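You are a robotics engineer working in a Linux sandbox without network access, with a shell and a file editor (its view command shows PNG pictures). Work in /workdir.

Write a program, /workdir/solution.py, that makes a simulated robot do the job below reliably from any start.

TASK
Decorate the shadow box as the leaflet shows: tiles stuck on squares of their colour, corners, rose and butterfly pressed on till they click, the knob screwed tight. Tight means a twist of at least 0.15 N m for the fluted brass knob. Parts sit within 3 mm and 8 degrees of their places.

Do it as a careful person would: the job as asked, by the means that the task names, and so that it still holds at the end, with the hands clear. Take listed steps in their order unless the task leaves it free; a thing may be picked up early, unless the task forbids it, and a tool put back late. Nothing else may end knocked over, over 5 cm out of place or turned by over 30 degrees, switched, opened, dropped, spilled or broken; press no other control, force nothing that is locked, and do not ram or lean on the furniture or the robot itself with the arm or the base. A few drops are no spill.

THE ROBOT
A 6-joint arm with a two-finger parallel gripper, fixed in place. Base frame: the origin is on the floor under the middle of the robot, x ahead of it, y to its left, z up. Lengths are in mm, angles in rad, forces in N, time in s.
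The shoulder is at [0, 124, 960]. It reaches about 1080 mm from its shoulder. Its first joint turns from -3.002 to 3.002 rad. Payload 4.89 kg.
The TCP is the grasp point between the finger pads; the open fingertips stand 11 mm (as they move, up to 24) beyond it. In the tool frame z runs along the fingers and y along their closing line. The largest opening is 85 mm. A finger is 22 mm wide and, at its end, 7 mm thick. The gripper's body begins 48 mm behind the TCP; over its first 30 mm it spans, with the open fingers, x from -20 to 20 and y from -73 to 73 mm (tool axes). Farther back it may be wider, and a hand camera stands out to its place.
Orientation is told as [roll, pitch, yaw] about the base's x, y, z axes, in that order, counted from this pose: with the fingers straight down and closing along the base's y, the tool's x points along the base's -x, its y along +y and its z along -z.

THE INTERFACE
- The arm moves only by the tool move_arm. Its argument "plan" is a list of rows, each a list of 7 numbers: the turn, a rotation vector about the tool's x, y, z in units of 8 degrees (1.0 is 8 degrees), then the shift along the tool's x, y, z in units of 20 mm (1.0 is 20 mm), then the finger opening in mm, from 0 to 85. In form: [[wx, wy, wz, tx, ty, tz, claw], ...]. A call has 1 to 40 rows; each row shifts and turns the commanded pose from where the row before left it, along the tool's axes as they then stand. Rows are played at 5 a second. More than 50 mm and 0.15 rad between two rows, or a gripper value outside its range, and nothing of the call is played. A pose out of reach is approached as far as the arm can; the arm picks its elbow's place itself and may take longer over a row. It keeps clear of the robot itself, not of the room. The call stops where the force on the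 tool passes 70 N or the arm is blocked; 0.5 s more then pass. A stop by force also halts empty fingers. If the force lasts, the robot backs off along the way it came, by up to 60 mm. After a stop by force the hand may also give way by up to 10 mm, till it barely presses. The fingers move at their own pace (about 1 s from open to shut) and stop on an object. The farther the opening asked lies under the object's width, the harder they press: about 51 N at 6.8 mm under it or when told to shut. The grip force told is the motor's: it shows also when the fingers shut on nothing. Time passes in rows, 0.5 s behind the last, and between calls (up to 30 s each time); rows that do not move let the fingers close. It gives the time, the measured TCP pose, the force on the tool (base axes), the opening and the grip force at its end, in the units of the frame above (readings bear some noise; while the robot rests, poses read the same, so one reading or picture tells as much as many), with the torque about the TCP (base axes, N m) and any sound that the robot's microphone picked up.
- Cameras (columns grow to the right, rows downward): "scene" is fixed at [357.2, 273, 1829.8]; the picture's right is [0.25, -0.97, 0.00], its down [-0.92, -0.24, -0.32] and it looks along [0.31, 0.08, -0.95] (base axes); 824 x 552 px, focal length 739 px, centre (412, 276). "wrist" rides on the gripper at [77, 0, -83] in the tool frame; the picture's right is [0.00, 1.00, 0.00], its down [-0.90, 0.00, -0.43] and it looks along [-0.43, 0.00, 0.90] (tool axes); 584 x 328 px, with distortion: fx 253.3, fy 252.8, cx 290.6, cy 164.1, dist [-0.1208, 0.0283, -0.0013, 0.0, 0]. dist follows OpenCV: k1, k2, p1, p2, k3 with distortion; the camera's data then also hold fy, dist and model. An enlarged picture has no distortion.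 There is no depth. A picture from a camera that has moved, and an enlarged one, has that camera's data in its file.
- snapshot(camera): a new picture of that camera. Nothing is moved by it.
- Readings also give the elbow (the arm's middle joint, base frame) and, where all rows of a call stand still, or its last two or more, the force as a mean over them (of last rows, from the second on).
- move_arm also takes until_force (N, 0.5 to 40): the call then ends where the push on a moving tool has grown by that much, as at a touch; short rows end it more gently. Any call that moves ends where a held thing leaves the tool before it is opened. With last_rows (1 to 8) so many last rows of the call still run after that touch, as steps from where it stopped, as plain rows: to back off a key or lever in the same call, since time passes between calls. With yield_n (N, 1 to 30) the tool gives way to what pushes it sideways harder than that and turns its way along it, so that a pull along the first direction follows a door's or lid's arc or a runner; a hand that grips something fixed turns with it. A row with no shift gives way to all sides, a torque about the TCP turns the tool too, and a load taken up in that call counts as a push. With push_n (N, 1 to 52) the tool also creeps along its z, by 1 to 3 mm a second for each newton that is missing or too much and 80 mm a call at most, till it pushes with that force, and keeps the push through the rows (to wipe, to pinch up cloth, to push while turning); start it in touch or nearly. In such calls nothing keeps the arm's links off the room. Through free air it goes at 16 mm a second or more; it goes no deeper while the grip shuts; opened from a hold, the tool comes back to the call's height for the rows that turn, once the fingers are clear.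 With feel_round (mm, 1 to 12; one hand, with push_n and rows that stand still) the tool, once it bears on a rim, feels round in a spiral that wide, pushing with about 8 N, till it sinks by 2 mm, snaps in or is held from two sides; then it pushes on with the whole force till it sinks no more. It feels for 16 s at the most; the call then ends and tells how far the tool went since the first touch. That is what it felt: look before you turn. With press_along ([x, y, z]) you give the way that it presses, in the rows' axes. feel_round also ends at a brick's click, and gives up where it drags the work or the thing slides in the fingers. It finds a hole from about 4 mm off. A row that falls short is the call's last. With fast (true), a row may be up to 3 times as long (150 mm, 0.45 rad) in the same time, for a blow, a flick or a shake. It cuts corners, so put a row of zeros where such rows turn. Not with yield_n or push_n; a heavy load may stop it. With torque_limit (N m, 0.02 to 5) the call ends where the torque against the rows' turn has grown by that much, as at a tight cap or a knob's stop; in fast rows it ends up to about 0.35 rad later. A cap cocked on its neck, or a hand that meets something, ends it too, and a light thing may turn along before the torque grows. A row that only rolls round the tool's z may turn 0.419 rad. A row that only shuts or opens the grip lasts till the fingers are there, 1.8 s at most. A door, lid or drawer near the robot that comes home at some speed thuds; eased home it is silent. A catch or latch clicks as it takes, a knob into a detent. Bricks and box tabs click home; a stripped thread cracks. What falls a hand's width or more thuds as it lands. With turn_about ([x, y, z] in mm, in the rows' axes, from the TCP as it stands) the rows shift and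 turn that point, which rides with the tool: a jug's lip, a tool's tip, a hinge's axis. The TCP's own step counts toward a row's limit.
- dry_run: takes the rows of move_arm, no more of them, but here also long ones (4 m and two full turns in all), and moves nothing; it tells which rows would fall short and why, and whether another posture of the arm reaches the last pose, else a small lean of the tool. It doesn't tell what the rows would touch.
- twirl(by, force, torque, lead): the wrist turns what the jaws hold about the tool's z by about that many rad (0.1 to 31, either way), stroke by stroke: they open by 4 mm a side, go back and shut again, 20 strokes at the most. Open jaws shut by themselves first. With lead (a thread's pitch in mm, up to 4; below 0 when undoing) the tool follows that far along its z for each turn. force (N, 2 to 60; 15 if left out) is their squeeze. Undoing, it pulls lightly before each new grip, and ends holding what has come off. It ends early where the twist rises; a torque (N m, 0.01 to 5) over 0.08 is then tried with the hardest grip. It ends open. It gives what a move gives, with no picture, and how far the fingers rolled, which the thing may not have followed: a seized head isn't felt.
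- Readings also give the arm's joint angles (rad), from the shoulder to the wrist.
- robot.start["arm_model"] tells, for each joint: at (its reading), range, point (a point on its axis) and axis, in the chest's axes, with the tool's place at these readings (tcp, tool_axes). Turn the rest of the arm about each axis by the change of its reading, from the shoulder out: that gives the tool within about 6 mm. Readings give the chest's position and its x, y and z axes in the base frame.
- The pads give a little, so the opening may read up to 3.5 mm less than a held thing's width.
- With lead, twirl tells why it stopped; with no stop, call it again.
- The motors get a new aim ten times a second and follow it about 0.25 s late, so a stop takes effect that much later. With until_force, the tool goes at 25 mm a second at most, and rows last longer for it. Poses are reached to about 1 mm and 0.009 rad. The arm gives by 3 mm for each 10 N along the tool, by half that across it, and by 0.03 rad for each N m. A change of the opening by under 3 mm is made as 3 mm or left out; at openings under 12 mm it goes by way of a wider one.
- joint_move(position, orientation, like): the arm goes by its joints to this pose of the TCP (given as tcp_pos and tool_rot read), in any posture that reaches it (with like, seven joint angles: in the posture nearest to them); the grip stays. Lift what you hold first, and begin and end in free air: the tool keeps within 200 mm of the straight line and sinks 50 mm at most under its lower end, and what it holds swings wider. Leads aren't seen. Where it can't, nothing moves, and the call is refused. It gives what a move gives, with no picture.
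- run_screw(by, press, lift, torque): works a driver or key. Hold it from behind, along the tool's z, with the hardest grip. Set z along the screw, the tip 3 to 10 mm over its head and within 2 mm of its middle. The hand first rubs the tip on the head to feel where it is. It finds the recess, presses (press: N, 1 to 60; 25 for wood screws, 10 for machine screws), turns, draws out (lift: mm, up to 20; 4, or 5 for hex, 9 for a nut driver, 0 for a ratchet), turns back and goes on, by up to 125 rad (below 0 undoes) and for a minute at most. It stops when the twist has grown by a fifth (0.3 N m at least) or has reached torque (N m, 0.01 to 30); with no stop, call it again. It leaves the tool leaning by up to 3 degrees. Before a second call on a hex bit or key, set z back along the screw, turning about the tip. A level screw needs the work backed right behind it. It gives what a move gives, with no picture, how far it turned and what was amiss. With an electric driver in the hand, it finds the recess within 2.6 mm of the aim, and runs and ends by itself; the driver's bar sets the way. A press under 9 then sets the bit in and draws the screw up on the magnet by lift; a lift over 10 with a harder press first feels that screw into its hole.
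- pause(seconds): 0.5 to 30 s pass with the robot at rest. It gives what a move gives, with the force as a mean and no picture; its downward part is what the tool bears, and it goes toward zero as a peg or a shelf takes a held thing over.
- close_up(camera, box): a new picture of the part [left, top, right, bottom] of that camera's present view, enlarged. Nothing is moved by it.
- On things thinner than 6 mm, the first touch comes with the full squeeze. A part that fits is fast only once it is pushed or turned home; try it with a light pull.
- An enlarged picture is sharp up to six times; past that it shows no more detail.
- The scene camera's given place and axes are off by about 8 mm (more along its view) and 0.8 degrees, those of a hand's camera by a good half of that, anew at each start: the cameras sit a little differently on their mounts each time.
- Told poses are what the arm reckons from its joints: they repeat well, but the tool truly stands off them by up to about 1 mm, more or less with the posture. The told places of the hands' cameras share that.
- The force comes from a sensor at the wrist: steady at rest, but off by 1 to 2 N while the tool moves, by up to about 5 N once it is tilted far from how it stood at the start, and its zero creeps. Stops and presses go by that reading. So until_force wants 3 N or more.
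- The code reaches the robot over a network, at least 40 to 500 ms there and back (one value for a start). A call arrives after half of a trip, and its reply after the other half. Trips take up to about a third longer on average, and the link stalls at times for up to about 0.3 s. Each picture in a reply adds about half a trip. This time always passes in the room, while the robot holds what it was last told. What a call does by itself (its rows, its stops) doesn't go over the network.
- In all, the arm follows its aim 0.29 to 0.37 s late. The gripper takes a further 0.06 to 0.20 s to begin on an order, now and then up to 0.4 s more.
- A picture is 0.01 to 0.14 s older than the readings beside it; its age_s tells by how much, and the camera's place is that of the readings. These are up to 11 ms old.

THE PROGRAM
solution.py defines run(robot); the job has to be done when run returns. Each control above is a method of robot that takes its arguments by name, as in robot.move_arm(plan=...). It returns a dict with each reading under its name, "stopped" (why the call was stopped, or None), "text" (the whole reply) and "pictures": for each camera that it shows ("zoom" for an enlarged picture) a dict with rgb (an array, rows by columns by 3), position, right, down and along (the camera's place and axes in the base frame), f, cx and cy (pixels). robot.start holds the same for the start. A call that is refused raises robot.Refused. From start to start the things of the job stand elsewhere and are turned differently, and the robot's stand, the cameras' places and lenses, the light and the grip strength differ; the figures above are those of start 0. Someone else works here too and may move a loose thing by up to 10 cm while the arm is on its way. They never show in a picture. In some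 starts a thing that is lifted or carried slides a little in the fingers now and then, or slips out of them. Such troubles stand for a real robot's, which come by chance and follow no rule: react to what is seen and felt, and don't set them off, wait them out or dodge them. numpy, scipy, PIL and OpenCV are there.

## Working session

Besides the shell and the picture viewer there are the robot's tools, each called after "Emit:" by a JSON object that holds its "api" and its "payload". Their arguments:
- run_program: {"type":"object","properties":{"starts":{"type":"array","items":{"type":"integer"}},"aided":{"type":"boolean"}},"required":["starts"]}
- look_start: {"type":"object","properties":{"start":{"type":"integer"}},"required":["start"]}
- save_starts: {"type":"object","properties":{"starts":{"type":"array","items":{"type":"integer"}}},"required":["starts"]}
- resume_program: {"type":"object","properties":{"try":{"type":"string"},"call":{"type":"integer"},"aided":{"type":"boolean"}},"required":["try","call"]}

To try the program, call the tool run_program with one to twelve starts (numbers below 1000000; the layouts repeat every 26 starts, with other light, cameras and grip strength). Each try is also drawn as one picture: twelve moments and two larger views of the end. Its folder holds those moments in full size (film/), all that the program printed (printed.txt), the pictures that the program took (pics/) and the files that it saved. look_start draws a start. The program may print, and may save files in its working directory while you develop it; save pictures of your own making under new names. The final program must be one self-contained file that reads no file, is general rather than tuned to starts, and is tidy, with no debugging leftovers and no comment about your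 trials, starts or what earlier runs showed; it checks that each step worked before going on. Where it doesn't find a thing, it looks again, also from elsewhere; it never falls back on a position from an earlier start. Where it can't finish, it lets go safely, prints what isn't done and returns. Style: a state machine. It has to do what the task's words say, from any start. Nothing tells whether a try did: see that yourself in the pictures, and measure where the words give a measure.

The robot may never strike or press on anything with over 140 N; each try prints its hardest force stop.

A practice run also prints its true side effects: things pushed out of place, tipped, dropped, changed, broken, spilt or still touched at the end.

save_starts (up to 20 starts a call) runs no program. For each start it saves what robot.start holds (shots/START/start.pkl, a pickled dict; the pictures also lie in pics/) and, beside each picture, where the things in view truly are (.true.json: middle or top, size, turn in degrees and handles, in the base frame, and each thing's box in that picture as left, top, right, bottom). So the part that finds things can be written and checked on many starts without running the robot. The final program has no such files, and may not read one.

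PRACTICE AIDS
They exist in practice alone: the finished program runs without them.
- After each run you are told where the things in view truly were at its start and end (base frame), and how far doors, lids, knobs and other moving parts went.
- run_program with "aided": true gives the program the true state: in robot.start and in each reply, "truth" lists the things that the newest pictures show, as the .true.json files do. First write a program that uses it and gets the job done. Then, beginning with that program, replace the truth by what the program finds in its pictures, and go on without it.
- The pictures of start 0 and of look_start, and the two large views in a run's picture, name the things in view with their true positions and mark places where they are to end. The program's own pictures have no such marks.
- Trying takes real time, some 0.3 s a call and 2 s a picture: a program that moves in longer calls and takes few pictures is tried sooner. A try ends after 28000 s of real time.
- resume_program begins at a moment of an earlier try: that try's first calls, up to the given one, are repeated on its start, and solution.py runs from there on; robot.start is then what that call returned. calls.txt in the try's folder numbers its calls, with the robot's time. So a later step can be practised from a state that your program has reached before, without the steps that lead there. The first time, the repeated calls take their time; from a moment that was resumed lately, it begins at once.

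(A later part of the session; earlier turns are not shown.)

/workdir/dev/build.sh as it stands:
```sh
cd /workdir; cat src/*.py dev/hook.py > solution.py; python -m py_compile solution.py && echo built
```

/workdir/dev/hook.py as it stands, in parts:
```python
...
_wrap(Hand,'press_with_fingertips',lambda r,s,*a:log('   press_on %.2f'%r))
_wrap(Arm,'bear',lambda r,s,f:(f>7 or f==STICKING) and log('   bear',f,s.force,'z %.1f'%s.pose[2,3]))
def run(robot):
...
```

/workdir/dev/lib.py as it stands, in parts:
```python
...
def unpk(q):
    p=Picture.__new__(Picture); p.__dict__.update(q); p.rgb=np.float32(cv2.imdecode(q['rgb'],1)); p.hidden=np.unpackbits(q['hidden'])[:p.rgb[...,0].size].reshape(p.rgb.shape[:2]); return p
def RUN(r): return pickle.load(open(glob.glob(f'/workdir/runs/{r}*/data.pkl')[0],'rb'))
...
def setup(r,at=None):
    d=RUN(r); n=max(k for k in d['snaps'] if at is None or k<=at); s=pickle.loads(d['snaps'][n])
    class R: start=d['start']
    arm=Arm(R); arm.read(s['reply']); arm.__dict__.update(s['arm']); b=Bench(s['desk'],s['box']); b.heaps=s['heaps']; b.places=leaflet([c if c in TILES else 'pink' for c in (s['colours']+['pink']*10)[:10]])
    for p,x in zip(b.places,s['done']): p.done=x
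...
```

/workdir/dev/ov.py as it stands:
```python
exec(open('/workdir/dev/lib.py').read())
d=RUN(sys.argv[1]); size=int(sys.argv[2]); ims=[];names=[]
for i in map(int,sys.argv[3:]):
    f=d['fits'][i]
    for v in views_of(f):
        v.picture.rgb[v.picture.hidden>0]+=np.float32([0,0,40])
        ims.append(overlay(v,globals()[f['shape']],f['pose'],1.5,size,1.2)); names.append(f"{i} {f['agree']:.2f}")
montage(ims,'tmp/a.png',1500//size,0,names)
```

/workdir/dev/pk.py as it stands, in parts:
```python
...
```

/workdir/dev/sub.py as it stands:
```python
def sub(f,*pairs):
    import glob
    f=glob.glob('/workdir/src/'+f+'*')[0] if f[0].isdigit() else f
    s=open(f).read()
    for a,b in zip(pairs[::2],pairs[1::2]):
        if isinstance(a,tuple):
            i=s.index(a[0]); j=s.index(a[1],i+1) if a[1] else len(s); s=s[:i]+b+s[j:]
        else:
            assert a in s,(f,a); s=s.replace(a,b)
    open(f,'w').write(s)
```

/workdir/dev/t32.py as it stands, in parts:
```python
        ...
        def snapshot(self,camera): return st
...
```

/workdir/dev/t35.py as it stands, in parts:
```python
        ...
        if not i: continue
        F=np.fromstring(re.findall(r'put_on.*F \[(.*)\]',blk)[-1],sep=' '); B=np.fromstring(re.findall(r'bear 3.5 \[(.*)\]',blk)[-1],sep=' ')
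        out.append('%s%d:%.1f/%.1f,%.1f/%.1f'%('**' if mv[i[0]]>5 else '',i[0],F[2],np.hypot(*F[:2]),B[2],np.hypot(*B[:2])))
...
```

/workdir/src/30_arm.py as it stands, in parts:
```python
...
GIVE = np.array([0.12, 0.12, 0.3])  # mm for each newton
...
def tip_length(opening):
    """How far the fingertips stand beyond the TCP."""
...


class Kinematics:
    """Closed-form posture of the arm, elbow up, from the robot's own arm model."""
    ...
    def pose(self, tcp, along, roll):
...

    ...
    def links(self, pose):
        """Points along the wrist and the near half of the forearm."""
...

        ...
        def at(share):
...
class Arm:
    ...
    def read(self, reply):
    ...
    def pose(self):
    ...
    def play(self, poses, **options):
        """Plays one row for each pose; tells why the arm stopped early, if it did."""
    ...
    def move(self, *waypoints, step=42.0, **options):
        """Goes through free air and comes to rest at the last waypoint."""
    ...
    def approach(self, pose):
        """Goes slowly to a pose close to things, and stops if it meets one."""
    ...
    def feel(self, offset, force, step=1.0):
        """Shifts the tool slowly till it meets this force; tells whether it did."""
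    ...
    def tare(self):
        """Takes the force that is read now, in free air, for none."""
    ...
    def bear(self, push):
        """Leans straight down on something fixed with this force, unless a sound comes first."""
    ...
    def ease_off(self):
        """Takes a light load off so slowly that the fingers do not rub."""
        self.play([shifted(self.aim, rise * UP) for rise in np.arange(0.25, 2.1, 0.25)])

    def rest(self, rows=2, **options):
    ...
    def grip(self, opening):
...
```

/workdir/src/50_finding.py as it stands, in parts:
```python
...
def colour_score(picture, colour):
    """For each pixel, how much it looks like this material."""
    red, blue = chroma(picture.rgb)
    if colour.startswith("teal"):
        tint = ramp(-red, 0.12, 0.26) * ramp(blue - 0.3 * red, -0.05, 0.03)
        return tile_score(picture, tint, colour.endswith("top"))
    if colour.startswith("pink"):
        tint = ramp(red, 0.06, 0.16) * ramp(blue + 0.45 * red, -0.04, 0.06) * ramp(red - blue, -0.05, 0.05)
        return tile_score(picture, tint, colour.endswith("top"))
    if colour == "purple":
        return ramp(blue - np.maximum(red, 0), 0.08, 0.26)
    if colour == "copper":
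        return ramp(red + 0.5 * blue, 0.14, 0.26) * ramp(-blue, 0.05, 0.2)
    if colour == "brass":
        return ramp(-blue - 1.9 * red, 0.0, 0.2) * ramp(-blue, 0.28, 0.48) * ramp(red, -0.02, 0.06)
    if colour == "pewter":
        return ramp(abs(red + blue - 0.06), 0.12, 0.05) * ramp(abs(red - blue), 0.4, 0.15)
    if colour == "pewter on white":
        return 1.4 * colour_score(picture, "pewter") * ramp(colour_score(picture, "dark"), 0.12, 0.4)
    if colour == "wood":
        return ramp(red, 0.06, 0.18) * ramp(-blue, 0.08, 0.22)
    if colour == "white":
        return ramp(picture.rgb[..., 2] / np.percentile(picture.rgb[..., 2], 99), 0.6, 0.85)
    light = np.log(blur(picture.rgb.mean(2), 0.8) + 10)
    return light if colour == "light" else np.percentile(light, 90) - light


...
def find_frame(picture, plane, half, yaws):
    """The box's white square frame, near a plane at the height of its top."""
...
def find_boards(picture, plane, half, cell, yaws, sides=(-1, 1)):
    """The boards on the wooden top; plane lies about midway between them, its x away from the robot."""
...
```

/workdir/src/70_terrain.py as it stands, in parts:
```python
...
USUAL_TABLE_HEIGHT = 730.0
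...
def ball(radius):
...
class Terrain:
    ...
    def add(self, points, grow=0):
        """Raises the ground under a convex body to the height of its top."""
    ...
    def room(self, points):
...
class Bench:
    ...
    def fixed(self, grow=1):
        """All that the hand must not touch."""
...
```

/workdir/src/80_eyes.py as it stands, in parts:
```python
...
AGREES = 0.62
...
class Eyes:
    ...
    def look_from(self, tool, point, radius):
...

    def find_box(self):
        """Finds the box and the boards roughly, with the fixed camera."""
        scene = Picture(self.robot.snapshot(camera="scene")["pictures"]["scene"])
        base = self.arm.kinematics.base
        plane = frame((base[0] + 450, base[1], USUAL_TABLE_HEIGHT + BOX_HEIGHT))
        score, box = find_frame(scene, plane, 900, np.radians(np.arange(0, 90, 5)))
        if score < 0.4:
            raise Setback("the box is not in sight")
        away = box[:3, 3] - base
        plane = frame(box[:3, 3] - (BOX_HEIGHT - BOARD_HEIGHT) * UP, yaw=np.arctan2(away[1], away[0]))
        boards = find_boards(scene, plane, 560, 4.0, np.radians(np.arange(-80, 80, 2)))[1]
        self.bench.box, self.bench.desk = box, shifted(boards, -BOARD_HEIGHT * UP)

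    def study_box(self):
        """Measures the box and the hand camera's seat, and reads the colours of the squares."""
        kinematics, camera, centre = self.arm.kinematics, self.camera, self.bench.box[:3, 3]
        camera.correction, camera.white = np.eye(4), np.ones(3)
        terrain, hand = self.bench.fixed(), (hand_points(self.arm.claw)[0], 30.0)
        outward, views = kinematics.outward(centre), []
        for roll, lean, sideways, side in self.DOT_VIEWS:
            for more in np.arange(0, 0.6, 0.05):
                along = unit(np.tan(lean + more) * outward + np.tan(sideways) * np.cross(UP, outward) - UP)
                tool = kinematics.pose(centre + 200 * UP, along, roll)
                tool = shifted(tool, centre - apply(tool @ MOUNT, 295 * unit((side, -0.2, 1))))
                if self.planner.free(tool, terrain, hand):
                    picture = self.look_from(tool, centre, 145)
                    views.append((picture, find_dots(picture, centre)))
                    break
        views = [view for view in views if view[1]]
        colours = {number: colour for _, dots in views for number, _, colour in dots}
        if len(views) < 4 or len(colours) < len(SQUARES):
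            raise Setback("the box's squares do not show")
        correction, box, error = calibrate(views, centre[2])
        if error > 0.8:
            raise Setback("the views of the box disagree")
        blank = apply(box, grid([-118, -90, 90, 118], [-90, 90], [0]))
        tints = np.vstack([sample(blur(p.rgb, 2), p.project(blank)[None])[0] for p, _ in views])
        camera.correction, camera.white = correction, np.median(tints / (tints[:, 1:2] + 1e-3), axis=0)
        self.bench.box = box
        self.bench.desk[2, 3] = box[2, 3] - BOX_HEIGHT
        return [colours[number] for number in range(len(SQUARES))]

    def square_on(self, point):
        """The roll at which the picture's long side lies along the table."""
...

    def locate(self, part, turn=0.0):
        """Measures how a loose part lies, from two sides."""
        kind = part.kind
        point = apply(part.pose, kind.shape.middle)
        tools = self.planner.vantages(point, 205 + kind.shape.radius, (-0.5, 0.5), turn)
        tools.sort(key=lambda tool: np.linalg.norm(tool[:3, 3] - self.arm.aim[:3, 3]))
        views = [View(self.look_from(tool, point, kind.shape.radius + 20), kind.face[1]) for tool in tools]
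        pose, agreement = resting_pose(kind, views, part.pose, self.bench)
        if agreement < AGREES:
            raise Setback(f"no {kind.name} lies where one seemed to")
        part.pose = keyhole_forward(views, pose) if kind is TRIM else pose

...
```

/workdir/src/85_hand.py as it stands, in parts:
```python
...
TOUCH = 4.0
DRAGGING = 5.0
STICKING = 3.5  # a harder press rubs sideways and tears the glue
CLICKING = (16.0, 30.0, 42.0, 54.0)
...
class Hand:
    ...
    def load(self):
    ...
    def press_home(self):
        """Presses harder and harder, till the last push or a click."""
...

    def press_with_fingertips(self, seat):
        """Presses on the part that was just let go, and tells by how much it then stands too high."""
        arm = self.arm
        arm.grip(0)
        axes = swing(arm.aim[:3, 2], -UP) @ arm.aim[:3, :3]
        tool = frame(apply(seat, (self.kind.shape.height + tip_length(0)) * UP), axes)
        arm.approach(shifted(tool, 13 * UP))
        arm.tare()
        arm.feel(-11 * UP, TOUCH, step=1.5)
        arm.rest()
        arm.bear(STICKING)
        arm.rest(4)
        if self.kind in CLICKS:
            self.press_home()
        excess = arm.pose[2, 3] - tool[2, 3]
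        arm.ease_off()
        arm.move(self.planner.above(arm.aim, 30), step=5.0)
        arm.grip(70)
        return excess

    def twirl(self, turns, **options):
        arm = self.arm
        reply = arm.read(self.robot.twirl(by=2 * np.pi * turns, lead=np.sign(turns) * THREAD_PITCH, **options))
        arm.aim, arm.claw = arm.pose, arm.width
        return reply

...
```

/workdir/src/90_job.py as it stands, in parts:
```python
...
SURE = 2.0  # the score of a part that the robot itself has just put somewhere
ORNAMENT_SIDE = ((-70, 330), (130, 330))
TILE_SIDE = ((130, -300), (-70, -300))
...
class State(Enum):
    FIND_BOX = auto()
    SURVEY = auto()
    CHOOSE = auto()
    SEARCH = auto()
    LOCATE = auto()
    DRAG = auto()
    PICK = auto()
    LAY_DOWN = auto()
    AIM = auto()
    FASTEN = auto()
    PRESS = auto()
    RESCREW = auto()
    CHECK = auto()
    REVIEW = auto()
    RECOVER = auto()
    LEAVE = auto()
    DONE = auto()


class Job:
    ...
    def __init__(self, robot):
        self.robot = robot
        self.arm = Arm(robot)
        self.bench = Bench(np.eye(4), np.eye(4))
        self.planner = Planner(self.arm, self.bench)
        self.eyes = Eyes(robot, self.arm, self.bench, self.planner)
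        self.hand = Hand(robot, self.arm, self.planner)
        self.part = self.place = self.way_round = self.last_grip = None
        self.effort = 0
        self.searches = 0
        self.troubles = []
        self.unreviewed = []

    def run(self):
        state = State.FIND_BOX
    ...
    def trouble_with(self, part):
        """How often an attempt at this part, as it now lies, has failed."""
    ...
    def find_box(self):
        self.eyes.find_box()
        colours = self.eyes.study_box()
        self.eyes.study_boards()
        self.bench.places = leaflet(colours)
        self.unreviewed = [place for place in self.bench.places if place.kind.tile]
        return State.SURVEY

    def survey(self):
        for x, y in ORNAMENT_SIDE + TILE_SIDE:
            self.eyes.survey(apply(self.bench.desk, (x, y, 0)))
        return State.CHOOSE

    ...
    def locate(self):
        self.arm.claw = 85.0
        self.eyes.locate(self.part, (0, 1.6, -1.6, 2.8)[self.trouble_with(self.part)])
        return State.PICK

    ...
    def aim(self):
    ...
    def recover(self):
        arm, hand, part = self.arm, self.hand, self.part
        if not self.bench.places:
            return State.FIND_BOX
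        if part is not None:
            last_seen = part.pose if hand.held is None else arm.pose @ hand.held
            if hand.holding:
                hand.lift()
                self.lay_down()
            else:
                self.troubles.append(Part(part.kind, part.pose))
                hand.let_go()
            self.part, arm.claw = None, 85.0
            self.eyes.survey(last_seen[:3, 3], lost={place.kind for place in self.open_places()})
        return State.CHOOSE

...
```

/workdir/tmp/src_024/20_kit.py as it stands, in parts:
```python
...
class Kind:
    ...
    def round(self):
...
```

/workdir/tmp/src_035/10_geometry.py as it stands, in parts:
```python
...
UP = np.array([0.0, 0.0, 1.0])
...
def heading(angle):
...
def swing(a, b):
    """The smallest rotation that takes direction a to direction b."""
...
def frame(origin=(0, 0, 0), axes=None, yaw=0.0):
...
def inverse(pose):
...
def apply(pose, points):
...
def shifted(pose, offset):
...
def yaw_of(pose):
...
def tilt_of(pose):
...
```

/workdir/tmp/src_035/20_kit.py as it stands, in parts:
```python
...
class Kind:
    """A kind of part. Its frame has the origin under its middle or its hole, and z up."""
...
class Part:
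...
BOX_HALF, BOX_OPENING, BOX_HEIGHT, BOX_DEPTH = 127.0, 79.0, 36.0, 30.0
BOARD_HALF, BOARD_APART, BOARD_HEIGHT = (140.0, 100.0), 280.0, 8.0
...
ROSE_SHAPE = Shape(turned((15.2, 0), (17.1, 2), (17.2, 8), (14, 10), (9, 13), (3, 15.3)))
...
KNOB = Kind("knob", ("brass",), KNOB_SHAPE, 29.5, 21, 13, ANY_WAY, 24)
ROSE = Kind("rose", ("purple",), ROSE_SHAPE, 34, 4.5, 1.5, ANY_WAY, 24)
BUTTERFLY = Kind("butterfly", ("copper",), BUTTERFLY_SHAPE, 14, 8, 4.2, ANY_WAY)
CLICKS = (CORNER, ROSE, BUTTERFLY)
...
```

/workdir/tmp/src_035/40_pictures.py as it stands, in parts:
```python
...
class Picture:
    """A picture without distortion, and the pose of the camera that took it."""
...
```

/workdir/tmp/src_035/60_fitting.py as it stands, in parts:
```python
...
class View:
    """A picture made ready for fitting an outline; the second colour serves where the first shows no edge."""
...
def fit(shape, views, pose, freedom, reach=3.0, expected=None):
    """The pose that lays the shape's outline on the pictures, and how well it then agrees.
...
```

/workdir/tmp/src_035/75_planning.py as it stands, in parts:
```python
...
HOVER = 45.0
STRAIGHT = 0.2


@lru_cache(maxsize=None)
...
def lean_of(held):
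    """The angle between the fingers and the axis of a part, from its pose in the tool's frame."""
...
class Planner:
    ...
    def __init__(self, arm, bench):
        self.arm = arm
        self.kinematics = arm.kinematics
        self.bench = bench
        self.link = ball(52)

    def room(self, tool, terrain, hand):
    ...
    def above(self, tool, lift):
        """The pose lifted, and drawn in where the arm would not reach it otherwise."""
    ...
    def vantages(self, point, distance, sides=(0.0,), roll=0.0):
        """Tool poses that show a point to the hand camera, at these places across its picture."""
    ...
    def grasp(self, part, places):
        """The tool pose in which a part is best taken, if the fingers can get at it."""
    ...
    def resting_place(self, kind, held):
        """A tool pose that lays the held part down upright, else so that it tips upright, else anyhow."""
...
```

```bash
cd /workdir; F='s/  */ /g; s/agree //; s/d(tool)//'; for r in 184 275; do grep -B4 -A7 "did not get the" runs/040_start$r/log.txt | grep -v "survey\|RECOV" | sed "$F" | cut -c1-140; done; echo; grep -B8 -A12 -m1 "row 10: the held" runs/040_start196/log.txt | grep -v survey | sed "$F" | cut -c1-140; echo;  grep "locate.*rose" runs/040_start2{61,73}/log.txt | grep -v '!!' | sed "$F" | cut -c18-120 | sed -n '1,4p;17,26p'; grep -B4 -A16 "did not get the" runs/040_start260/log.txt | grep -v "survey\|RECOV" | sed "$F" | cut -c1-140
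```

```text
 locate[122] #659 keyhole trim 0.98 [757.7 663.4 734.4] yaw 144 tilt 6.4 | truth d [ 1.08 -0.57 -1.65] yaw -0.4 tilt 6
 grasp open 53.1 lean 25 tooltilt 19 roll 0.8 slack 6
 fit[123] #662 TRIM_SHAPE 0.85  [ 0.08 0.53 -0.04] [ 0. -0. 0.1] | truth d [ 1.05 -0.04 -1.65] yaw -0.5 tilt 6
 #666 move_arm {} z770.6 F [-2.52, 0.5, 4.54] M [-0.16, -0.29, -0.02] w 20.5 stopped in row 2: the held thing left the tool; the commanded p
 !! pick Setback('the fingers did not get the keyhole trim') w 20.5
LOCATE #670 keyhole trim
 locate[124] #674 keyhole trim 0.89 [758.8 663. 735.1] yaw -16 tilt 5.7 | truth d [ 0.13 0.06 -0.96] yaw -179.8 tilt 5
 grasp open 39.0 lean 30 tooltilt 25 roll 1.0 slack 6
 fit[125] #677 TRIM_SHAPE 0.92  [ 0.07 0.2 -0.04] [0.2 0. 0.3] | truth d [ 0.1 0.27 -0.96] yaw -0.2 tilt 5
 took w 30.1 [-3.22 0. 34.08]
 locate[120] #652 keyhole trim 0.98 [711.3 736.9 737. ] yaw 148 tilt 0.0 | truth d [ 0.3 0.9 -1.99] yaw -179.6 tilt 0
 grasp open 53.1 lean 30 tooltilt 30 roll 0.8 slack 12
 fit[121] #655 TRIM_SHAPE 1.00  [-0.1 0.8 0.06] [ 0. -0. 0.] | truth d [ 0.43 1.7 -1.99] yaw 0.4 tilt 0
 #661 move_arm {} z771.5 F [-0.66, -0.43, 8.33] M [0.19, 0.12, 0.12] w 20.0 stopped in row 1: the held thing left the tool; the commanded po
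 !! pick Setback('the fingers did not get the keyhole trim') w 20.0
LOCATE #665 keyhole trim
 locate[122] #669 keyhole trim 0.96 [711.8 738.1 737.3] yaw -15 tilt 0.0 | truth d [ 0.84 1.05 -1.66] yaw 0.2 tilt 0
 grasp open 44.1 lean 25 tooltilt 25 roll 0.7 slack 9
 fit[123] #672 TRIM_SHAPE 0.84  [-0.21 0.51 0.1 ] [-0.1 0. -0.1] | truth d [ 1.07 1.56 -1.66] yaw 0.3 tilt 0
 took w 30.8 [-4.72 0. 32.93]

 fit[129] #692 BOX_TOP 0.60  [ 0.56 -0.22 -0. ] [ 0. -0. 0.] | truth d [1.56 0.37 6.97] yaw 0.3 tilt 0
 fit[130] #693 CORNER_SHAPE 0.90  [-0.64 1.02 0.01] [-0. 0. -1.5] | truth d [ 1.9 -0.81 -1.48] yaw 0.8 tilt 0
LOCATE #693 keyhole trim
 locate[131] #697 keyhole trim 0.96 [607.2 726.5 736.8] yaw 164 tilt 0.0 | truth d [ 1.22 0.55 -2.24] yaw 0.3 tilt 0
 grasp open 39.0 lean 0 tooltilt 0 roll 1.1 slack 16
 fit[132] #700 TRIM_SHAPE 1.00  [-0.16 -0.05 -0. ] [ 0. 0. -0.1] | truth d [ 1.36 0.45 -2.24] yaw 0.4 tilt 0
 took w 30.1 [-0.08 0. 25.14]
 AIM #705 
 #706 move_arm {} z831.5 F [0.1, 0.3, 0.5] M [-0.1, 0.01, -0.01] w 20.0 stopped in row 10: the held thing left the tool; the commanded pose 
 !! aim Setback('the arm did not get there (stopped in row 10: the held thing left the tool; the commanded pose is now the measured one)') w
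 RECOVER #706 
LOCATE #710 keyhole trim
 locate[133] #714 keyhole trim 0.56 [560.2 595.4 739. ] yaw 47 tilt 0.0 | truth d [ 1.2 0.38 -0.01] yaw -179.9 tilt 180
 !! locate Setback('no keyhole trim lies where one seemed to') w 85.1
 RECOVER #714 
LOCATE #718 keyhole trim
 locate[134] #722 keyhole trim 0.90 [560.3 595.9 740.9] yaw 47 tilt 14.3 | truth d [1.88 0.4 1.78] yaw -179.8 tilt 180
 grasp open 39.0 lean 0 tooltilt 14 roll -0.2 slack 179
 fit[135] #725 TRIM_SHAPE 0.67  [-0.22 0.29 -0. ] [0. 0. 1.] | truth d [1.82 0.75 1.85] yaw -0.8 tilt 180

/log.txt: locate[136] #703 rose 0.59 [577.3 379.8 728.7] yaw 13 tilt 0.0 
/log.txt: locate[144] #742 rose 0.60 [578.2 379.5 728.7] yaw 15 tilt 0.0 
/log.txt: locate[145] #750 rose 0.60 [577.1 379.3 728.6] yaw 14 tilt 0.0 
/log.txt: locate[146] #758 rose 0.59 [577.7 378.8 728.8] yaw 12 tilt 0.0 
/log.txt: locate[147] #797 rose 0.59 [649.4 328.8 729.6] yaw 16 tilt 0.0 
/log.txt: locate[148] #805 rose 0.61 [649.9 328.4 729.6] yaw 12 tilt 0.0 
/log.txt: locate[149] #813 rose 0.63 [648.9 328.4 729.6] yaw 12 tilt 0.0 
/log.txt: locate[150] #824 rose 0.62 [670.4 366.7 729.8] yaw 16 tilt 0.0 
/log.txt: locate[151] #832 rose 0.58 [671.5 366.2 729.7] yaw 10 tilt 0.0 
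/log.txt: locate[152] #840 rose 0.64 [670.3 366.7 729.5] yaw 14 tilt 0.0 
/log.txt: locate[153] #851 rose 0.61 [709.9 387.6 729.6] yaw 11 tilt 0.0 
/log.txt: locate[154] #859 rose 0.56 [709.8 387.9 730.1] yaw 12 tilt 0.0 
/log.txt: locate[155] #867 rose 0.60 [708.9 388.1 729.8] yaw 13 tilt 0.0 
/log.txt: locate[156] #875 rose 0.63 [709.9 387.7 729.4] yaw 10 tilt 0.0 
 locate[134] #691 knob 0.64 [654.7 825.8 743. ] yaw 4 tilt 85.7 
 grasp open 38.5 lean 30 tooltilt 56 roll 2.4 slack 48
 fit[135] #694 KNOB_SHAPE 0.94  [-0.26 0.01 0.15] [-0. -0. -0.] 
 #698 move_arm {} z765.6 F [-2.82, -4.69, -4.19] M [0.89, -0.2, -0.35] w 17.7 the forearm leant on something, up to 48 N | hardest press of 
 !! pick Setback('the fingers did not get the knob') w 17.7
LOCATE #702 knob
 locate[136] #706 knob 0.12 [792.8 819.3 756.1] yaw 67 tilt 134.0 
 !! locate Setback('no knob lies where one seemed to') w 85.2
LOCATE #710 knob
 locate[137] #714 knob 0.96 [647.6 828.3 742.9] yaw 43 tilt 86.9 
 grasp open 38.5 lean 85 tooltilt 32 roll -1.6 slack 36
 fit[138] #717 KNOB_SHAPE 0.91  [0.01 0.16 0.15] [ 0. 0. -0.] 
 took w 28.5 [-20.96 0. 23.74]
 LAY_DOWN #722 
LOCATE #727 knob
 locate[139] #731 knob 0.48 [636.1 658.4 752.5] yaw -48 tilt 91.0 
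 !! locate Setback('no knob lies where one seemed to') w 85.2
```

```bash
cd /workdir; grep -H "leant\|struck\|rammed" runs/*/log.txt | sed 's/  */ /g' | cut -c1-330 | head; for f in runs/0[2-4]*/log.txt; do awk -v r=$f '/^LOCATE/{k=$3" "$4} /!! .*held thing left/{print substr(r,6,12), k, $2}' $f; done | awk '{print $1,$2,$NF}' | tr '\n' ';'; python dev/ov.py 040_start261 250 136 147; python - <<'E'
import cv2,glob,numpy as np
a=cv2.imread('/workdir/tmp/a.png'); f=sorted(glob.glob('/workdir/runs/040_start272/pics/*scene.png'))[0]; b=cv2.resize(cv2.imread(f),(620,415))
w=sorted(glob.glob('/workdir/shots/12/pics/*wrist.png'))[0]; c=cv2.imread(w)
o=np.zeros((a.shape[0]+415,max(a.shape[1],1210),3),np.uint8); o[:a.shape[0],:a.shape[1]]=a; o[a.shape[0]:,:620]=b; o[a.shape[0]:a.shape[0]+c.shape[0],625:625+c.shape[1]]=c; cv2.imwrite('/workdir/tmp/a.png',o[:,:1210])
E
```

```text
runs/026_start136/log.txt: #171 move_arm {'push_n': 5.0} z764.9 F [1.3, 0.0, 6.4] M [0.4, -0.18, 0.0] w 0.0 the forearm leant on something, up to 25 N
runs/027_start176/log.txt: #668 move_arm {'push_n': 5.0} z777.2 F [-2.0, 3.1, -1.5] M [-0.17, -0.32, -0.38] w 0.0 the forearm leant on something, up to 119 N | hardest press of base, trunk or arm so far: 80 N | stops so far: 1 | stopped in row 19: the arm was blocked (forearm on something outside); the commanded pose is now the 
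runs/040_start260/log.txt: #698 move_arm {} z765.6 F [-2.82, -4.69, -4.19] M [0.89, -0.2, -0.35] w 17.7 the forearm leant on something, up to 48 N | hardest press of base, trunk or arm so far: 48 N | stopped in row 2: the held thing left the tool; the commanded pose is now the measured one
026_start130 keyhole pick;027_start174 keyhole pick;027_start178 keyhole pick;027_start178 keyhole lay_down;035_start182 keyhole aim;035_start185 corner aim;035_start189 knob aim;035_start190 corner aim;035_start196 rose press;035_start196 rose press;035_start196 rose press;040_start196 corner aim;040_start196 keyhole aim;
```

View /workdir/tmp/a.png

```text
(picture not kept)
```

Emit:
{"api": "save_starts", "payload": {"starts": [1000,1001,1002,1003,1004,1005,1006,1007,1008,1009,1010,1011,1012,1013,1014,1015,1016,1017,1018,1019]}}

```text
shots/1000: start.pkl, pics/000_scene.true.json, pics/000_wrist.true.json
shots/1001: start.pkl, pics/000_scene.true.json, pics/000_wrist.true.json
shots/1002: start.pkl, pics/000_scene.true.json, pics/000_wrist.true.json
shots/1003: start.pkl, pics/000_scene.true.json, pics/000_wrist.true.json
shots/1004: start.pkl, pics/000_scene.true.json, pics/000_wrist.true.json
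shots/1005: start.pkl, pics/000_scene.true.json, pics/000_wrist.true.json
shots/1006: start.pkl, pics/000_scene.true.json, pics/000_wrist.true.json
shots/1007: start.pkl, pics/000_scene.true.json, pics/000_wrist.true.json
shots/1008: start.pkl, pics/000_scene.true.json, pics/000_wrist.true.json
shots/1009: start.pkl, pics/000_scene.true.json, pics/000_wrist.true.json
shots/1010: start.pkl, pics/000_scene.true.json, pics/000_wrist.true.json
shots/1011: start.pkl, pics/000_scene.true.json, pics/000_wrist.true.json
shots/1012: start.pkl, pics/000_scene.true.json, pics/000_wrist.true.json
shots/1013: start.pkl, pics/000_scene.true.json, pics/000_wrist.true.json
shots/1014: start.pkl, pics/000_scene.true.json, pics/000_wrist.true.json
shots/1015: start.pkl, pics/000_scene.true.json, pics/000_wrist.true.json
shots/1016: start.pkl, pics/000_scene.true.json, pics/000_wrist.true.json
shots/1017: start.pkl, pics/000_scene.true.json, pics/000_wrist.true.json
shots/1018: start.pkl, pics/000_scene.true.json, pics/000_wrist.true.json
shots/1019: start.pkl, pics/000_scene.true.json, pics/000_wrist.true.json
```

Emit:
{"api": "save_starts", "payload": {"starts": [1020,1021,1022,1023,1024,1025,1026,1027,1028,1029,1030,1031,1032,1033,1034,1035,1036,1037,1038,1039]}}

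```text
shots/1020: start.pkl, pics/000_scene.true.json, pics/000_wrist.true.json
shots/1021: start.pkl, pics/000_scene.true.json, pics/000_wrist.true.json
shots/1022: start.pkl, pics/000_scene.true.json, pics/000_wrist.true.json
shots/1023: start.pkl, pics/000_scene.true.json, pics/000_wrist.true.json
shots/1024: start.pkl, pics/000_scene.true.json, pics/000_wrist.true.json
shots/1025: start.pkl, pics/000_scene.true.json, pics/000_wrist.true.json
shots/1026: start.pkl, pics/000_scene.true.json, pics/000_wrist.true.json
shots/1027: start.pkl, pics/000_scene.true.json, pics/000_wrist.true.json
shots/1028: start.pkl, pics/000_scene.true.json, pics/000_wrist.true.json
shots/1029: start.pkl, pics/000_scene.true.json, pics/000_wrist.true.json
shots/1030: start.pkl, pics/000_scene.true.json, pics/000_wrist.true.json
shots/1031: start.pkl, pics/000_scene.true.json, pics/000_wrist.true.json
shots/1032: start.pkl, pics/000_scene.true.json, pics/000_wrist.true.json
shots/1033: start.pkl, pics/000_scene.true.json, pics/000_wrist.true.json
shots/1034: start.pkl, pics/000_scene.true.json, pics/000_wrist.true.json
shots/1035: start.pkl, pics/000_scene.true.json, pics/000_wrist.true.json
shots/1036: start.pkl, pics/000_scene.true.json, pics/000_wrist.true.json
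shots/1037: start.pkl, pics/000_scene.true.json, pics/000_wrist.true.json
shots/1038: start.pkl, pics/000_scene.true.json, pics/000_wrist.true.json
shots/1039: start.pkl, pics/000_scene.true.json, pics/000_wrist.true.json
```

Emit:
{"api": "save_starts", "payload": {"starts": [1040,1041,1042,1043,1044,1045,1046,1047,1048,1049,1050,1051,1052,1053,1054,1055,1056,1057,1058,1059]}}

```text
shots/1040: start.pkl, pics/000_scene.true.json, pics/000_wrist.true.json
shots/1041: start.pkl, pics/000_scene.true.json, pics/000_wrist.true.json
shots/1042: start.pkl, pics/000_scene.true.json, pics/000_wrist.true.json
shots/1043: start.pkl, pics/000_scene.true.json, pics/000_wrist.true.json
shots/1044: start.pkl, pics/000_scene.true.json, pics/000_wrist.true.json
shots/1045: start.pkl, pics/000_scene.true.json, pics/000_wrist.true.json
shots/1046: start.pkl, pics/000_scene.true.json, pics/000_wrist.true.json
shots/1047: start.pkl, pics/000_scene.true.json, pics/000_wrist.true.json
shots/1048: start.pkl, pics/000_scene.true.json, pics/000_wrist.true.json
shots/1049: start.pkl, pics/000_scene.true.json, pics/000_wrist.true.json
shots/1050: start.pkl, pics/000_scene.true.json, pics/000_wrist.true.json
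shots/1051: start.pkl, pics/000_scene.true.json, pics/000_wrist.true.json
shots/1052: start.pkl, pics/000_scene.true.json, pics/000_wrist.true.json
shots/1053: start.pkl, pics/000_scene.true.json, pics/000_wrist.true.json
shots/1054: start.pkl, pics/000_scene.true.json, pics/000_wrist.true.json
shots/1055: start.pkl, pics/000_scene.true.json, pics/000_wrist.true.json
shots/1056: start.pkl, pics/000_scene.true.json, pics/000_wrist.true.json
shots/1057: start.pkl, pics/000_scene.true.json, pics/000_wrist.true.json
shots/1058: start.pkl, pics/000_scene.true.json, pics/000_wrist.true.json
shots/1059: start.pkl, pics/000_scene.true.json, pics/000_wrist.true.json
```

Emit:
{"api": "save_starts", "payload": {"starts": [1060,1061,1062,1063,1064,1065,1066,1067,1068,1069,1070,1071,1072,1073,1074,1075,1076,1077,1078,1079]}}

```text
shots/1060: start.pkl, pics/000_scene.true.json, pics/000_wrist.true.json
shots/1061: start.pkl, pics/000_scene.true.json, pics/000_wrist.true.json
shots/1062: start.pkl, pics/000_scene.true.json, pics/000_wrist.true.json
shots/1063: start.pkl, pics/000_scene.true.json, pics/000_wrist.true.json
shots/1064: start.pkl, pics/000_scene.true.json, pics/000_wrist.true.json
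shots/1065: start.pkl, pics/000_scene.true.json, pics/000_wrist.true.json
shots/1066: start.pkl, pics/000_scene.true.json, pics/000_wrist.true.json
shots/1067: start.pkl, pics/000_scene.true.json, pics/000_wrist.true.json
shots/1068: start.pkl, pics/000_scene.true.json, pics/000_wrist.true.json
shots/1069: start.pkl, pics/000_scene.true.json, pics/000_wrist.true.json
shots/1070: start.pkl, pics/000_scene.true.json, pics/000_wrist.true.json
shots/1071: start.pkl, pics/000_scene.true.json, pics/000_wrist.true.json
shots/1072: start.pkl, pics/000_scene.true.json, pics/000_wrist.true.json
shots/1073: start.pkl, pics/000_scene.true.json, pics/000_wrist.true.json
shots/1074: start.pkl, pics/000_scene.true.json, pics/000_wrist.true.json
shots/1075: start.pkl, pics/000_scene.true.json, pics/000_wrist.true.json
shots/1076: start.pkl, pics/000_scene.true.json, pics/000_wrist.true.json
shots/1077: start.pkl, pics/000_scene.true.json, pics/000_wrist.true.json
shots/1078: start.pkl, pics/000_scene.true.json, pics/000_wrist.true.json
shots/1079: start.pkl, pics/000_scene.true.json, pics/000_wrist.true.json
```

Emit:
{"api": "save_starts", "payload": {"starts": [1080,1081,1082,1083,1084,1085,1086,1087,1088,1089,1090,1091,1092,1093,1094,1095,1096,1097,1098,272]}}

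```text
shots/1080: start.pkl, pics/000_scene.true.json, pics/000_wrist.true.json
shots/1081: start.pkl, pics/000_scene.true.json, pics/000_wrist.true.json
shots/1082: start.pkl, pics/000_scene.true.json, pics/000_wrist.true.json
shots/1083: start.pkl, pics/000_scene.true.json, pics/000_wrist.true.json
shots/1084: start.pkl, pics/000_scene.true.json, pics/000_wrist.true.json
shots/1085: start.pkl, pics/000_scene.true.json, pics/000_wrist.true.json
shots/1086: start.pkl, pics/000_scene.true.json, pics/000_wrist.true.json
shots/1087: start.pkl, pics/000_scene.true.json, pics/000_wrist.true.json
shots/1088: start.pkl, pics/000_scene.true.json, pics/000_wrist.true.json
shots/1089: start.pkl, pics/000_scene.true.json, pics/000_wrist.true.json
shots/1090: start.pkl, pics/000_scene.true.json, pics/000_wrist.true.json
shots/1091: start.pkl, pics/000_scene.true.json, pics/000_wrist.true.json
shots/1092: start.pkl, pics/000_scene.true.json, pics/000_wrist.true.json
shots/1093: start.pkl, pics/000_scene.true.json, pics/000_wrist.true.json
shots/1094: start.pkl, pics/000_scene.true.json, pics/000_wrist.true.json
shots/1095: start.pkl, pics/000_scene.true.json, pics/000_wrist.true.json
shots/1096: start.pkl, pics/000_scene.true.json, pics/000_wrist.true.json
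shots/1097: start.pkl, pics/000_scene.true.json, pics/000_wrist.true.json
shots/1098: start.pkl, pics/000_scene.true.json, pics/000_wrist.true.json
shots/272: start.pkl, pics/000_scene.true.json, pics/000_wrist.true.json
```

```bash
cd /workdir; nproc; cat > dev/t36.py <<'E'
exec(open('/workdir/dev/lib.py').read())
from multiprocessing import Pool
import os
if not os.path.exists('tmp/desks.pkl'):
    DK={}
    for f in sorted(glob.glob('runs/0[2-4]*/data.pkl'),reverse=True):
        s=int(f.split('/')[1].split('start')[1])%26
        if s not in DK:
            d=pickle.load(open(f,'rb'))
            if d['desk'][2,3]>100: DK[s]=d['desk']
    pickle.dump(DK,open('tmp/desks.pkl','wb'))
DK=pickle.load(open('tmp/desks.pkl','rb'))
def one(s):
    cv2.setNumThreads(1)
    st=pickle.load(open(f'shots/{s}/start.pkl','rb')); K=Kinematics(st); base=K.base; desk=DK.get(s%26)
    scene=Picture(st['pictures']['scene']); plane = frame((base[0] + 450, base[1], USUAL_TABLE_HEIGHT + BOX_HEIGHT))
    score, box = find_frame(scene, plane, 900, np.radians(np.arange(0, 90, 5)))
    away = box[:3, 3] - base
    plane = frame(box[:3, 3] - (BOX_HEIGHT - BOARD_HEIGHT) * UP, yaw=np.arctan2(away[1], away[0]))
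    sb,boards = find_boards(scene, plane, 560, 4.0, np.radians(np.arange(-80, 80, 2)))
    if desk is None: desk=boards
    I=inverse(desk)
    return [s,score,np.linalg.norm(apply(I,box[:3,3])[:2]),sb,np.linalg.norm(apply(I,boards[:3,3])[:2]),np.degrees(yaw_of(I@boards)),*apply(I,base)[:2],*apply(I,st['tcp_pos']),*apply(I,scene.pose[:3,3])]
R=np.array(Pool(4).map(one,sorted(map(int,os.listdir('shots')))))
np.set_printoptions(precision=2,suppress=True,linewidth=170)
print(len(DK)); print(R.min(0)); print(np.median(R,0)); print(R.max(0))
for r in R:
    if r[1]<0.55 or r[2]>70 or r[4]>35 or abs(r[5])>4 or r[3]<0.35: print(int(r[0]),'%.2f %.0f | %.2f %.0f %.0f'%tuple(r[1:6]),r[8:].round())
E
python dev/t36.py
```

```text
2
26
[    0.       0.3      2.       0.16     1.79    -5.11  -672.05  -478.97  -504.8   -512.21   242.8   -824.31 -1149.22   345.7 ]
[1035.5     0.68   33.26    0.54   21.48    0.06 -537.4  -360.34 -148.76  -77.41  295.3  -435.74 -616.96  831.55]
[1098.      0.8   797.21    0.74  480.94   97.7  -457.91  118.49   90.76  411.11  349.9  -247.06  531.05 1388.2 ]
272 0.30 797 | 0.16 481 98 [  51. -395.  320. -502. -785. 1046.]
1001 0.72 61 | 0.20 82 -3 [-180.  359.  248. -566. -459.  876.]
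1007 0.62 64 | 0.52 41 0 [ -22.  -36.  286. -346. -633.  772.]
1010 0.55 28 | 0.50 27 1 [-457.   15.  281. -568. -685.  652.]
1011 0.75 30 | 0.66 11 -5 [-148. -512.  267. -487.  -20. 1068.]
1013 0.76 7 | 0.66 39 -1 [ -15. -481.  292. -465. -464.  904.]
1014 0.66 57 | 0.63 45 -1 [-419.   82.  339. -639. -647.  642.]
1015 0.45 53 | 0.64 29 2 [-263. -295.  258. -446. -714. 1191.]
1017 0.68 56 | 0.45 65 -3 [-182. -396.  255. -443.  454.  911.]
1018 0.73 40 | 0.74 43 -1 [ -79. -181.  316. -573. -545.  762.]
1022 0.30 135 | 0.28 31 -4 [-153. -214.  243. -531. -645. 1176.]
1026 0.63 51 | 0.42 57 3 [-103. -134.  273. -384. -692.  646.]
1030 0.62 46 | 0.31 17 1 [-184. -139.  246. -515. -932.  888.]
1033 0.53 53 | 0.35 80 -5 [  -5. -284.  246. -550. -618.  671.]
1040 0.66 46 | 0.53 49 3 [-225.  -82.  246. -336.   14. 1105.]
1042 0.70 43 | 0.49 43 -2 [ -63.  -80.  258. -403.  493.  910.]
1044 0.68 57 | 0.58 67 -1 [-207.  236.  326. -299. -612.  848.]
1047 0.72 72 | 0.63 28 1 [-315.  280.  322. -612. -486.  820.]
1052 0.46 44 | 0.33 13 4 [  -43.  -429.   302.  -467. -1149.   482.]
1054 0.79 25 | 0.50 47 3 [-330.   25.  305. -308.   60. 1071.]
1057 0.66 28 | 0.59 41 1 [-147.  102.  296. -510. -770. 1010.]
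1058 0.47 56 | 0.54 25 0 [-210.   81.  244. -420. -780.  346.]
1059 0.70 61 | 0.66 36 2 [-390.  146.  299. -355. -703.  675.]
1061 0.69 52 | 0.59 38 2 [ -84.  -81.  316. -413. -658.  661.]
1062 0.66 42 | 0.22 45 -5 [-142. -128.  269. -393. -695.  719.]
1067 0.72 65 | 0.65 35 0 [-158.  307.  266. -408. -582.  844.]
1068 0.51 71 | 0.39 52 -2 [  -9.  -45.  249. -459. -728.  436.]
1069 0.61 63 | 0.55 50 -1 [-242.   81.  295. -463. -693.  675.]
1070 0.75 39 | 0.69 37 -1 [-313.  171.  279. -472. -542.  834.]
1075 0.54 32 | 0.53 28 0 [-326.    0.  325. -512. -571. 1226.]
1079 0.44 52 | 0.55 21 -1 [-203.  -49.  268. -427.   -7. 1095.]
1080 0.52 19 | 0.55 33 -0 [-215.   84.  276. -291. -160. 1061.]
1083 0.75 58 | 0.53 51 1 [-228.  114.  343. -262. -622.  749.]
1085 0.71 45 | 0.53 48 4 [-300.   49.  297. -514. -957.  869.]
1095 0.66 49 | 0.71 40 -1 [-301.  107.  246. -603. -620.  640.]
```

```bash
cd /workdir; cat > dev/t37.py <<'E'
exec(open('/workdir/dev/lib.py').read())
d,arm,b,pl=setup('040_start260',690); f=d['fits'][134]
part=[p for p in b.loose if p.kind is KNOB and np.linalg.norm(p.pose[:3,3]-f['pose'][:3,3])<50][0]; part.pose=f['pose']
t=pl.grasp(part,[p for p in b.places if p.kind is KNOB]); I=inverse(b.desk); K=arm.kinematics
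print('tcp',apply(I,t[:3,3]),'along',I[:3,:3]@t[:3,2],'base',apply(I,K.base)); L=K.links(t); print(np.c_[apply(I,L),b.fixed().room(L[:,None]+pl.link).min(1)].round())
print(apply(I,b.box[:3,3]), K.upper,K.fore,K.offset,K.wrist_width,K.wrist_link,K.hand); print([apply(I,h).round().tolist() for h in b.heaps][0][:12])
E
python dev/t37.py; sed -n '693,700p' runs/040_start260/calls.txt; grep -B3 -A1 "leant" runs/026_start136/log.txt runs/027_start176/log.txt | cut -c1-170
```

```text
tcp [-31.74 443.36  24.34] along [-0.04  0.83 -0.56] base [-627.47 -349.2   230.83]
[[ -26.  301.  121.   61.]
 [ -23.  243.  161.  101.]
 [-109.  182.   77.   17.]
 [ -87.  198.   98.   38.]
 [ -50.  146.   98.   26.]
 [ -13.   95.   98.    1.]
 [   7.   66.   98.   17.]
 [ -94.   38.  116.   28.]
 [-174.  -19.  133.   60.]]
[-16.8  -10.43  36.  ] 424.9682008344742 391.8863854494182 134.02749999999997 127.02319999999996 100.03163 242.08060000000003
[[346.0, 549.0, 69.0], [340.0, 570.0, 69.0], [337.0, 579.0, 69.0], [331.0, 588.0, 69.0], [322.0, 594.0, 69.0], [298.0, 609.0, 69.0], [289.0, 612.0, 69.0], [256.0, 612.0, 69.0], [238.0, 609.0, 69.0], [226.0, 606.0, 69.0], [208.0, 600.0, 69.0], [202.0, 597.0, 69.0]]
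693 1210.5 s move_arm
694 1210.6 s close_up
695 1212.2 s move_arm
696 1214.6 s move_arm
697 1215.8 s move_arm
698 1217.4 s move_arm
699 1218.8 s move_arm
700 1220.9 s move_arm
runs/026_start136/log.txt-   locate[26] #164 keyhole trim agree 0.97 [838.1 674.2 737.9] yaw 162 tilt 7.1 | truth d [ 1.51  0.19 -0.14] yaw 179.8 tilt 7
runs/026_start136/log.txt-  DRAG #164 
runs/026_start136/log.txt-   drag tooltilt 52 [-21.65 -12.5    0.     0.     0.     0.8 ] to [819.22 630.33 737.88]
runs/026_start136/log.txt:   #171 move_arm {'push_n': 5.0} z764.9 F [1.3, 0.0, 6.4] M [0.4, -0.18, 0.0] w 0.0 the forearm leant on something, up to 25 N
runs/026_start136/log.txt-LOCATE #172 keyhole trim
--
runs/027_start176/log.txt-   locate[120] #662 keyhole trim agree 0.96 [769.2 727.8 729.2] yaw 70 tilt 0.0 | truth d [ 0.25 -0.22 -1.76] yaw 0.3 tilt 0
runs/027_start176/log.txt-  DRAG #662 
runs/027_start176/log.txt-   drag tooltilt 52 [25.   0.   0.  -0.  -0.  -0.4] to [780.65 736.01 729.24]
runs/027_start176/log.txt:   #668 move_arm {'push_n': 5.0} z777.2 F [-2.0, 3.1, -1.5] M [-0.17, -0.32, -0.38] w 0.0 the forearm leant on something, up to 119 N | hardest 
runs/027_start176/log.txt-LOCATE #669 keyhole trim
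```

```bash
cd /workdir; cat > tmp/e.py <<'E'
exec(open('/workdir/dev/sub.py').read())
sub('20','Kind("rose", ("purple",),','Kind("rose", ("purple", "cool"),')
sub('50','''    if colour == "copper":''','''    if colour == "cool":
        return 2 * blue
    if colour == "copper":''')
sub('75','''        self.link = ball(52)
''','''        self.link = np.array([ball(radius) for radius in LINK_ROOM])
''','STRAIGHT = 0.2\n','STRAIGHT = 0.2\nLINK_ROOM = (54, 54, 54, 56, 62, 68, 68, 70, 74)  # kept free round each point of Kinematics.links\n')
sub('80',('    def find_box(self):','    def study_box('),'''    def spot_box(self, picture):
        """Finds the box and the boards roughly in a picture; tells whether they show."""
        base = self.arm.kinematics.base
        plane = frame((base[0] + 450, base[1], USUAL_TABLE_HEIGHT + BOX_HEIGHT))
        score, box = find_frame(picture, plane, 900, np.radians(np.arange(0, 90, 5)))
        away = box[:3, 3] - base
        plane = frame(box[:3, 3] - (BOX_HEIGHT - BOARD_HEIGHT) * UP, yaw=np.arctan2(away[1], away[0]))
        boards_score, boards = find_boards(picture, plane, 560, 4.0, np.radians(np.arange(-80, 80, 2)))
        found = score > 0.42 and boards_score > 0.18
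        if found:
            self.bench.box, self.bench.desk = box, shifted(boards, -BOARD_HEIGHT * UP)
        return found

    def find_box(self):
        """Looks for the box with the fixed camera, and then with the hand camera from high over the table's front."""
        if not self.spot_box(Picture(self.robot.snapshot(camera="scene")["pictures"]["scene"])):
            return False
        centre = self.bench.box[:3, 3]
        tool, = self.planner.vantages(centre - 70 * self.bench.desk[:3, 0], 500, roll=self.square_on(centre))
        self.spot_box(self.look_from(tool, centre, 600))
        return True

''')
sub('85',('    def press_with_fingertips(','    def twirl('),'''    def press_with_fingertips(self, seat):
        """Presses on the part that was just let go, and tells by how much it then stands too high."""
        arm = self.arm
        arm.grip(0)
        axes = swing(arm.aim[:3, 2], -UP) @ arm.aim[:3, :3]
        tool = frame(apply(seat, (self.kind.shape.height + tip_length(0)) * UP), axes)
        for push in STICKING if self.kind.tile else STICKING[-1:]:
            arm.approach(shifted(tool, 13 * UP))
            arm.rest(4)
            arm.tare()
            arm.feel(-11 * UP, TOUCH, step=1.5)
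            arm.rest()
            arm.bear(push)
            arm.rest(6)
            if self.kind in CLICKS:
                self.press_home()
            excess = arm.pose[2, 3] - tool[2, 3]
            arm.ease_off()
        arm.move(self.planner.above(arm.aim, 20), step=5.0)
        arm.grip(70)
        return excess

''','STICKING = 3.5  # a harder press rubs sideways and tears the glue','STICKING = (12.0, 4.0)  # a firm press beds a tile but may rub it loose; a light one then bonds it')
sub('30','''        """Takes a light load off so slowly that the fingers do not rub."""
        self.play([shifted(self.aim, rise * UP) for rise in np.arange(0.25, 2.1, 0.25)])
''','''        """Lifts off what the fingers press on, at first so slowly that they do not rub."""
        top = GIVE[2] * max(self.force[2], 0) + 12
        self.play([shifted(self.aim, rise * UP) for rise in np.r_[np.arange(0.25, 2, 0.25), np.linspace(2, top, 6)]])
''')
sub('90','''        self.eyes.find_box()
''','''        if not self.eyes.find_box():
            return State.MAKE_WAY
''','    SURVEY = auto()\n','    MAKE_WAY = auto()\n    SURVEY = auto()\n',
'    def survey(self):','''    def make_way(self):
        """The arm may hide the box from the fixed camera: it is drawn in, each time to another side."""
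        arm = self.arm
        if not self.parkings:
            print("The box is not in sight.")
            return State.LEAVE
        bearing, rise = self.parkings.pop(0)
        parked = arm.kinematics.pose(arm.kinematics.base + 380 * heading(bearing) + rise * UP, -UP, 0)
        arm.move(self.planner.above(arm.aim, max(parked[2, 3] - arm.aim[2, 3], 0)), parked, step=25.0)
        return State.FIND_BOX

    def survey(self):''',
'        self.unreviewed = []\n','        self.unreviewed = []\n        self.parkings = list(PARKINGS)\n',
'ORNAMENT_SIDE =','PARKINGS = ((0, 200), (0.6, 200), (-0.1, 400), (-0.7, 200))  # the hand\'s bearing and height, from the shoulder\nORNAMENT_SIDE =',
'''        if not self.bench.places:
            return State.FIND_BOX
''','''        if not self.bench.places:
            return State.MAKE_WAY
''')
E
python tmp/e.py && sh dev/build.sh; cat > dev/t38.py <<'E'
exec(open('/workdir/dev/lib.py').read())
seen=set(); old=[];new=[]
for f in sorted(glob.glob('runs/0[2-4]*/data.pkl'),reverse=True):
    r=f.split('/')[1]
    if r[:3] not in('040','035','027','026'): continue
    d=RUN(r); s=int(r.split('start')[1])%26
    for i,x in enumerate([x for x in d['fits'] if x['shape']=='ROSE_SHAPE'][:5]):
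        if r[:3] in('040','035'):
            fr=x.get('freedom',np.diag([8,8,6,0,0,.3])[[0,1,2,5]]); p,a=fit(ROSE_SHAPE,[View(unpk(q),ROSE.colours) for q in x['pics']],x['guess'] if 'freedom' in x else x['pose'],fr,2.0)
            old.append((x['agree'],a,np.linalg.norm((p-x['pose'])[:3,3])))
    k=[x for x in d['fits'] if x.get('kind')=='knob' and x['agree']>0.62][:1]
    if not k or s in seen or tilt_of(k[0]['pose'])<1: continue
    seen.add(s); at=[n for n,v in sorted(d['snaps'].items()) if sum(pickle.loads(v)['done'])==15]
    if not at: continue
    d,arm,b,pl=setup(r,at[0]); b.loose=[p for p in b.loose if p.kind is not KNOB]; part=Part(KNOB,k[0]['pose']); out=[]
    for link in (ball(52),pl.link):
        pl.link=link; t=pl.grasp(part,[p for p in b.places if p.kind is KNOB])
        if t is None: out.append(None); continue
        held=inverse(t)@part.pose; u=pl.resting_place(KNOB,held); out.append('lean %.0f rest %.0f'%(np.degrees(lean_of(held)),np.degrees(tilt_of(u@held))))
    print(r,out)
print(np.percentile(old,[0,5,25,50,90,100],axis=0))
E
python dev/t38.py
```

```text
built
040_start260 ['lean 30 rest 0', 'lean 35 rest 0']
[[0.53 0.62 0.  ]
 [0.59 0.74 0.01]
 [0.68 0.83 0.02]
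 [0.78 0.92 0.04]
 [1.   1.   0.26]
 [1.   1.   0.68]]
```

```bash
cd /workdir; cat > tmp/e.py <<'E'
exec(open('/workdir/dev/sub.py').read())
sub('80','''    def locate(self, part, turn=0.0):
        """Measures how a loose part lies, from two sides."""
        kind = part.kind
''','''    def locate(self, part, failures):
        """Measures how a loose part lies, from two sides; after each failure from others, and less strictly."""
        kind, turn = part.kind, (0, 1.6, -1.6, 2.8)[failures]
''','if agreement < AGREES:','if agreement < AGREES - 0.04 * failures:')
sub('90','self.eyes.locate(self.part, (0, 1.6, -1.6, 2.8)[self.trouble_with(self.part)])','self.eyes.locate(self.part, self.trouble_with(self.part))')
sub('dev/hook.py','(f>7 or f==STICKING)','(f>7 or f==STICKING[-1] and s.claw==0)')
sub('dev/t35.py',"bear 3.5 ","bear 4.0 ")
E
python tmp/e.py && sh dev/build.sh
```

```text
built
```

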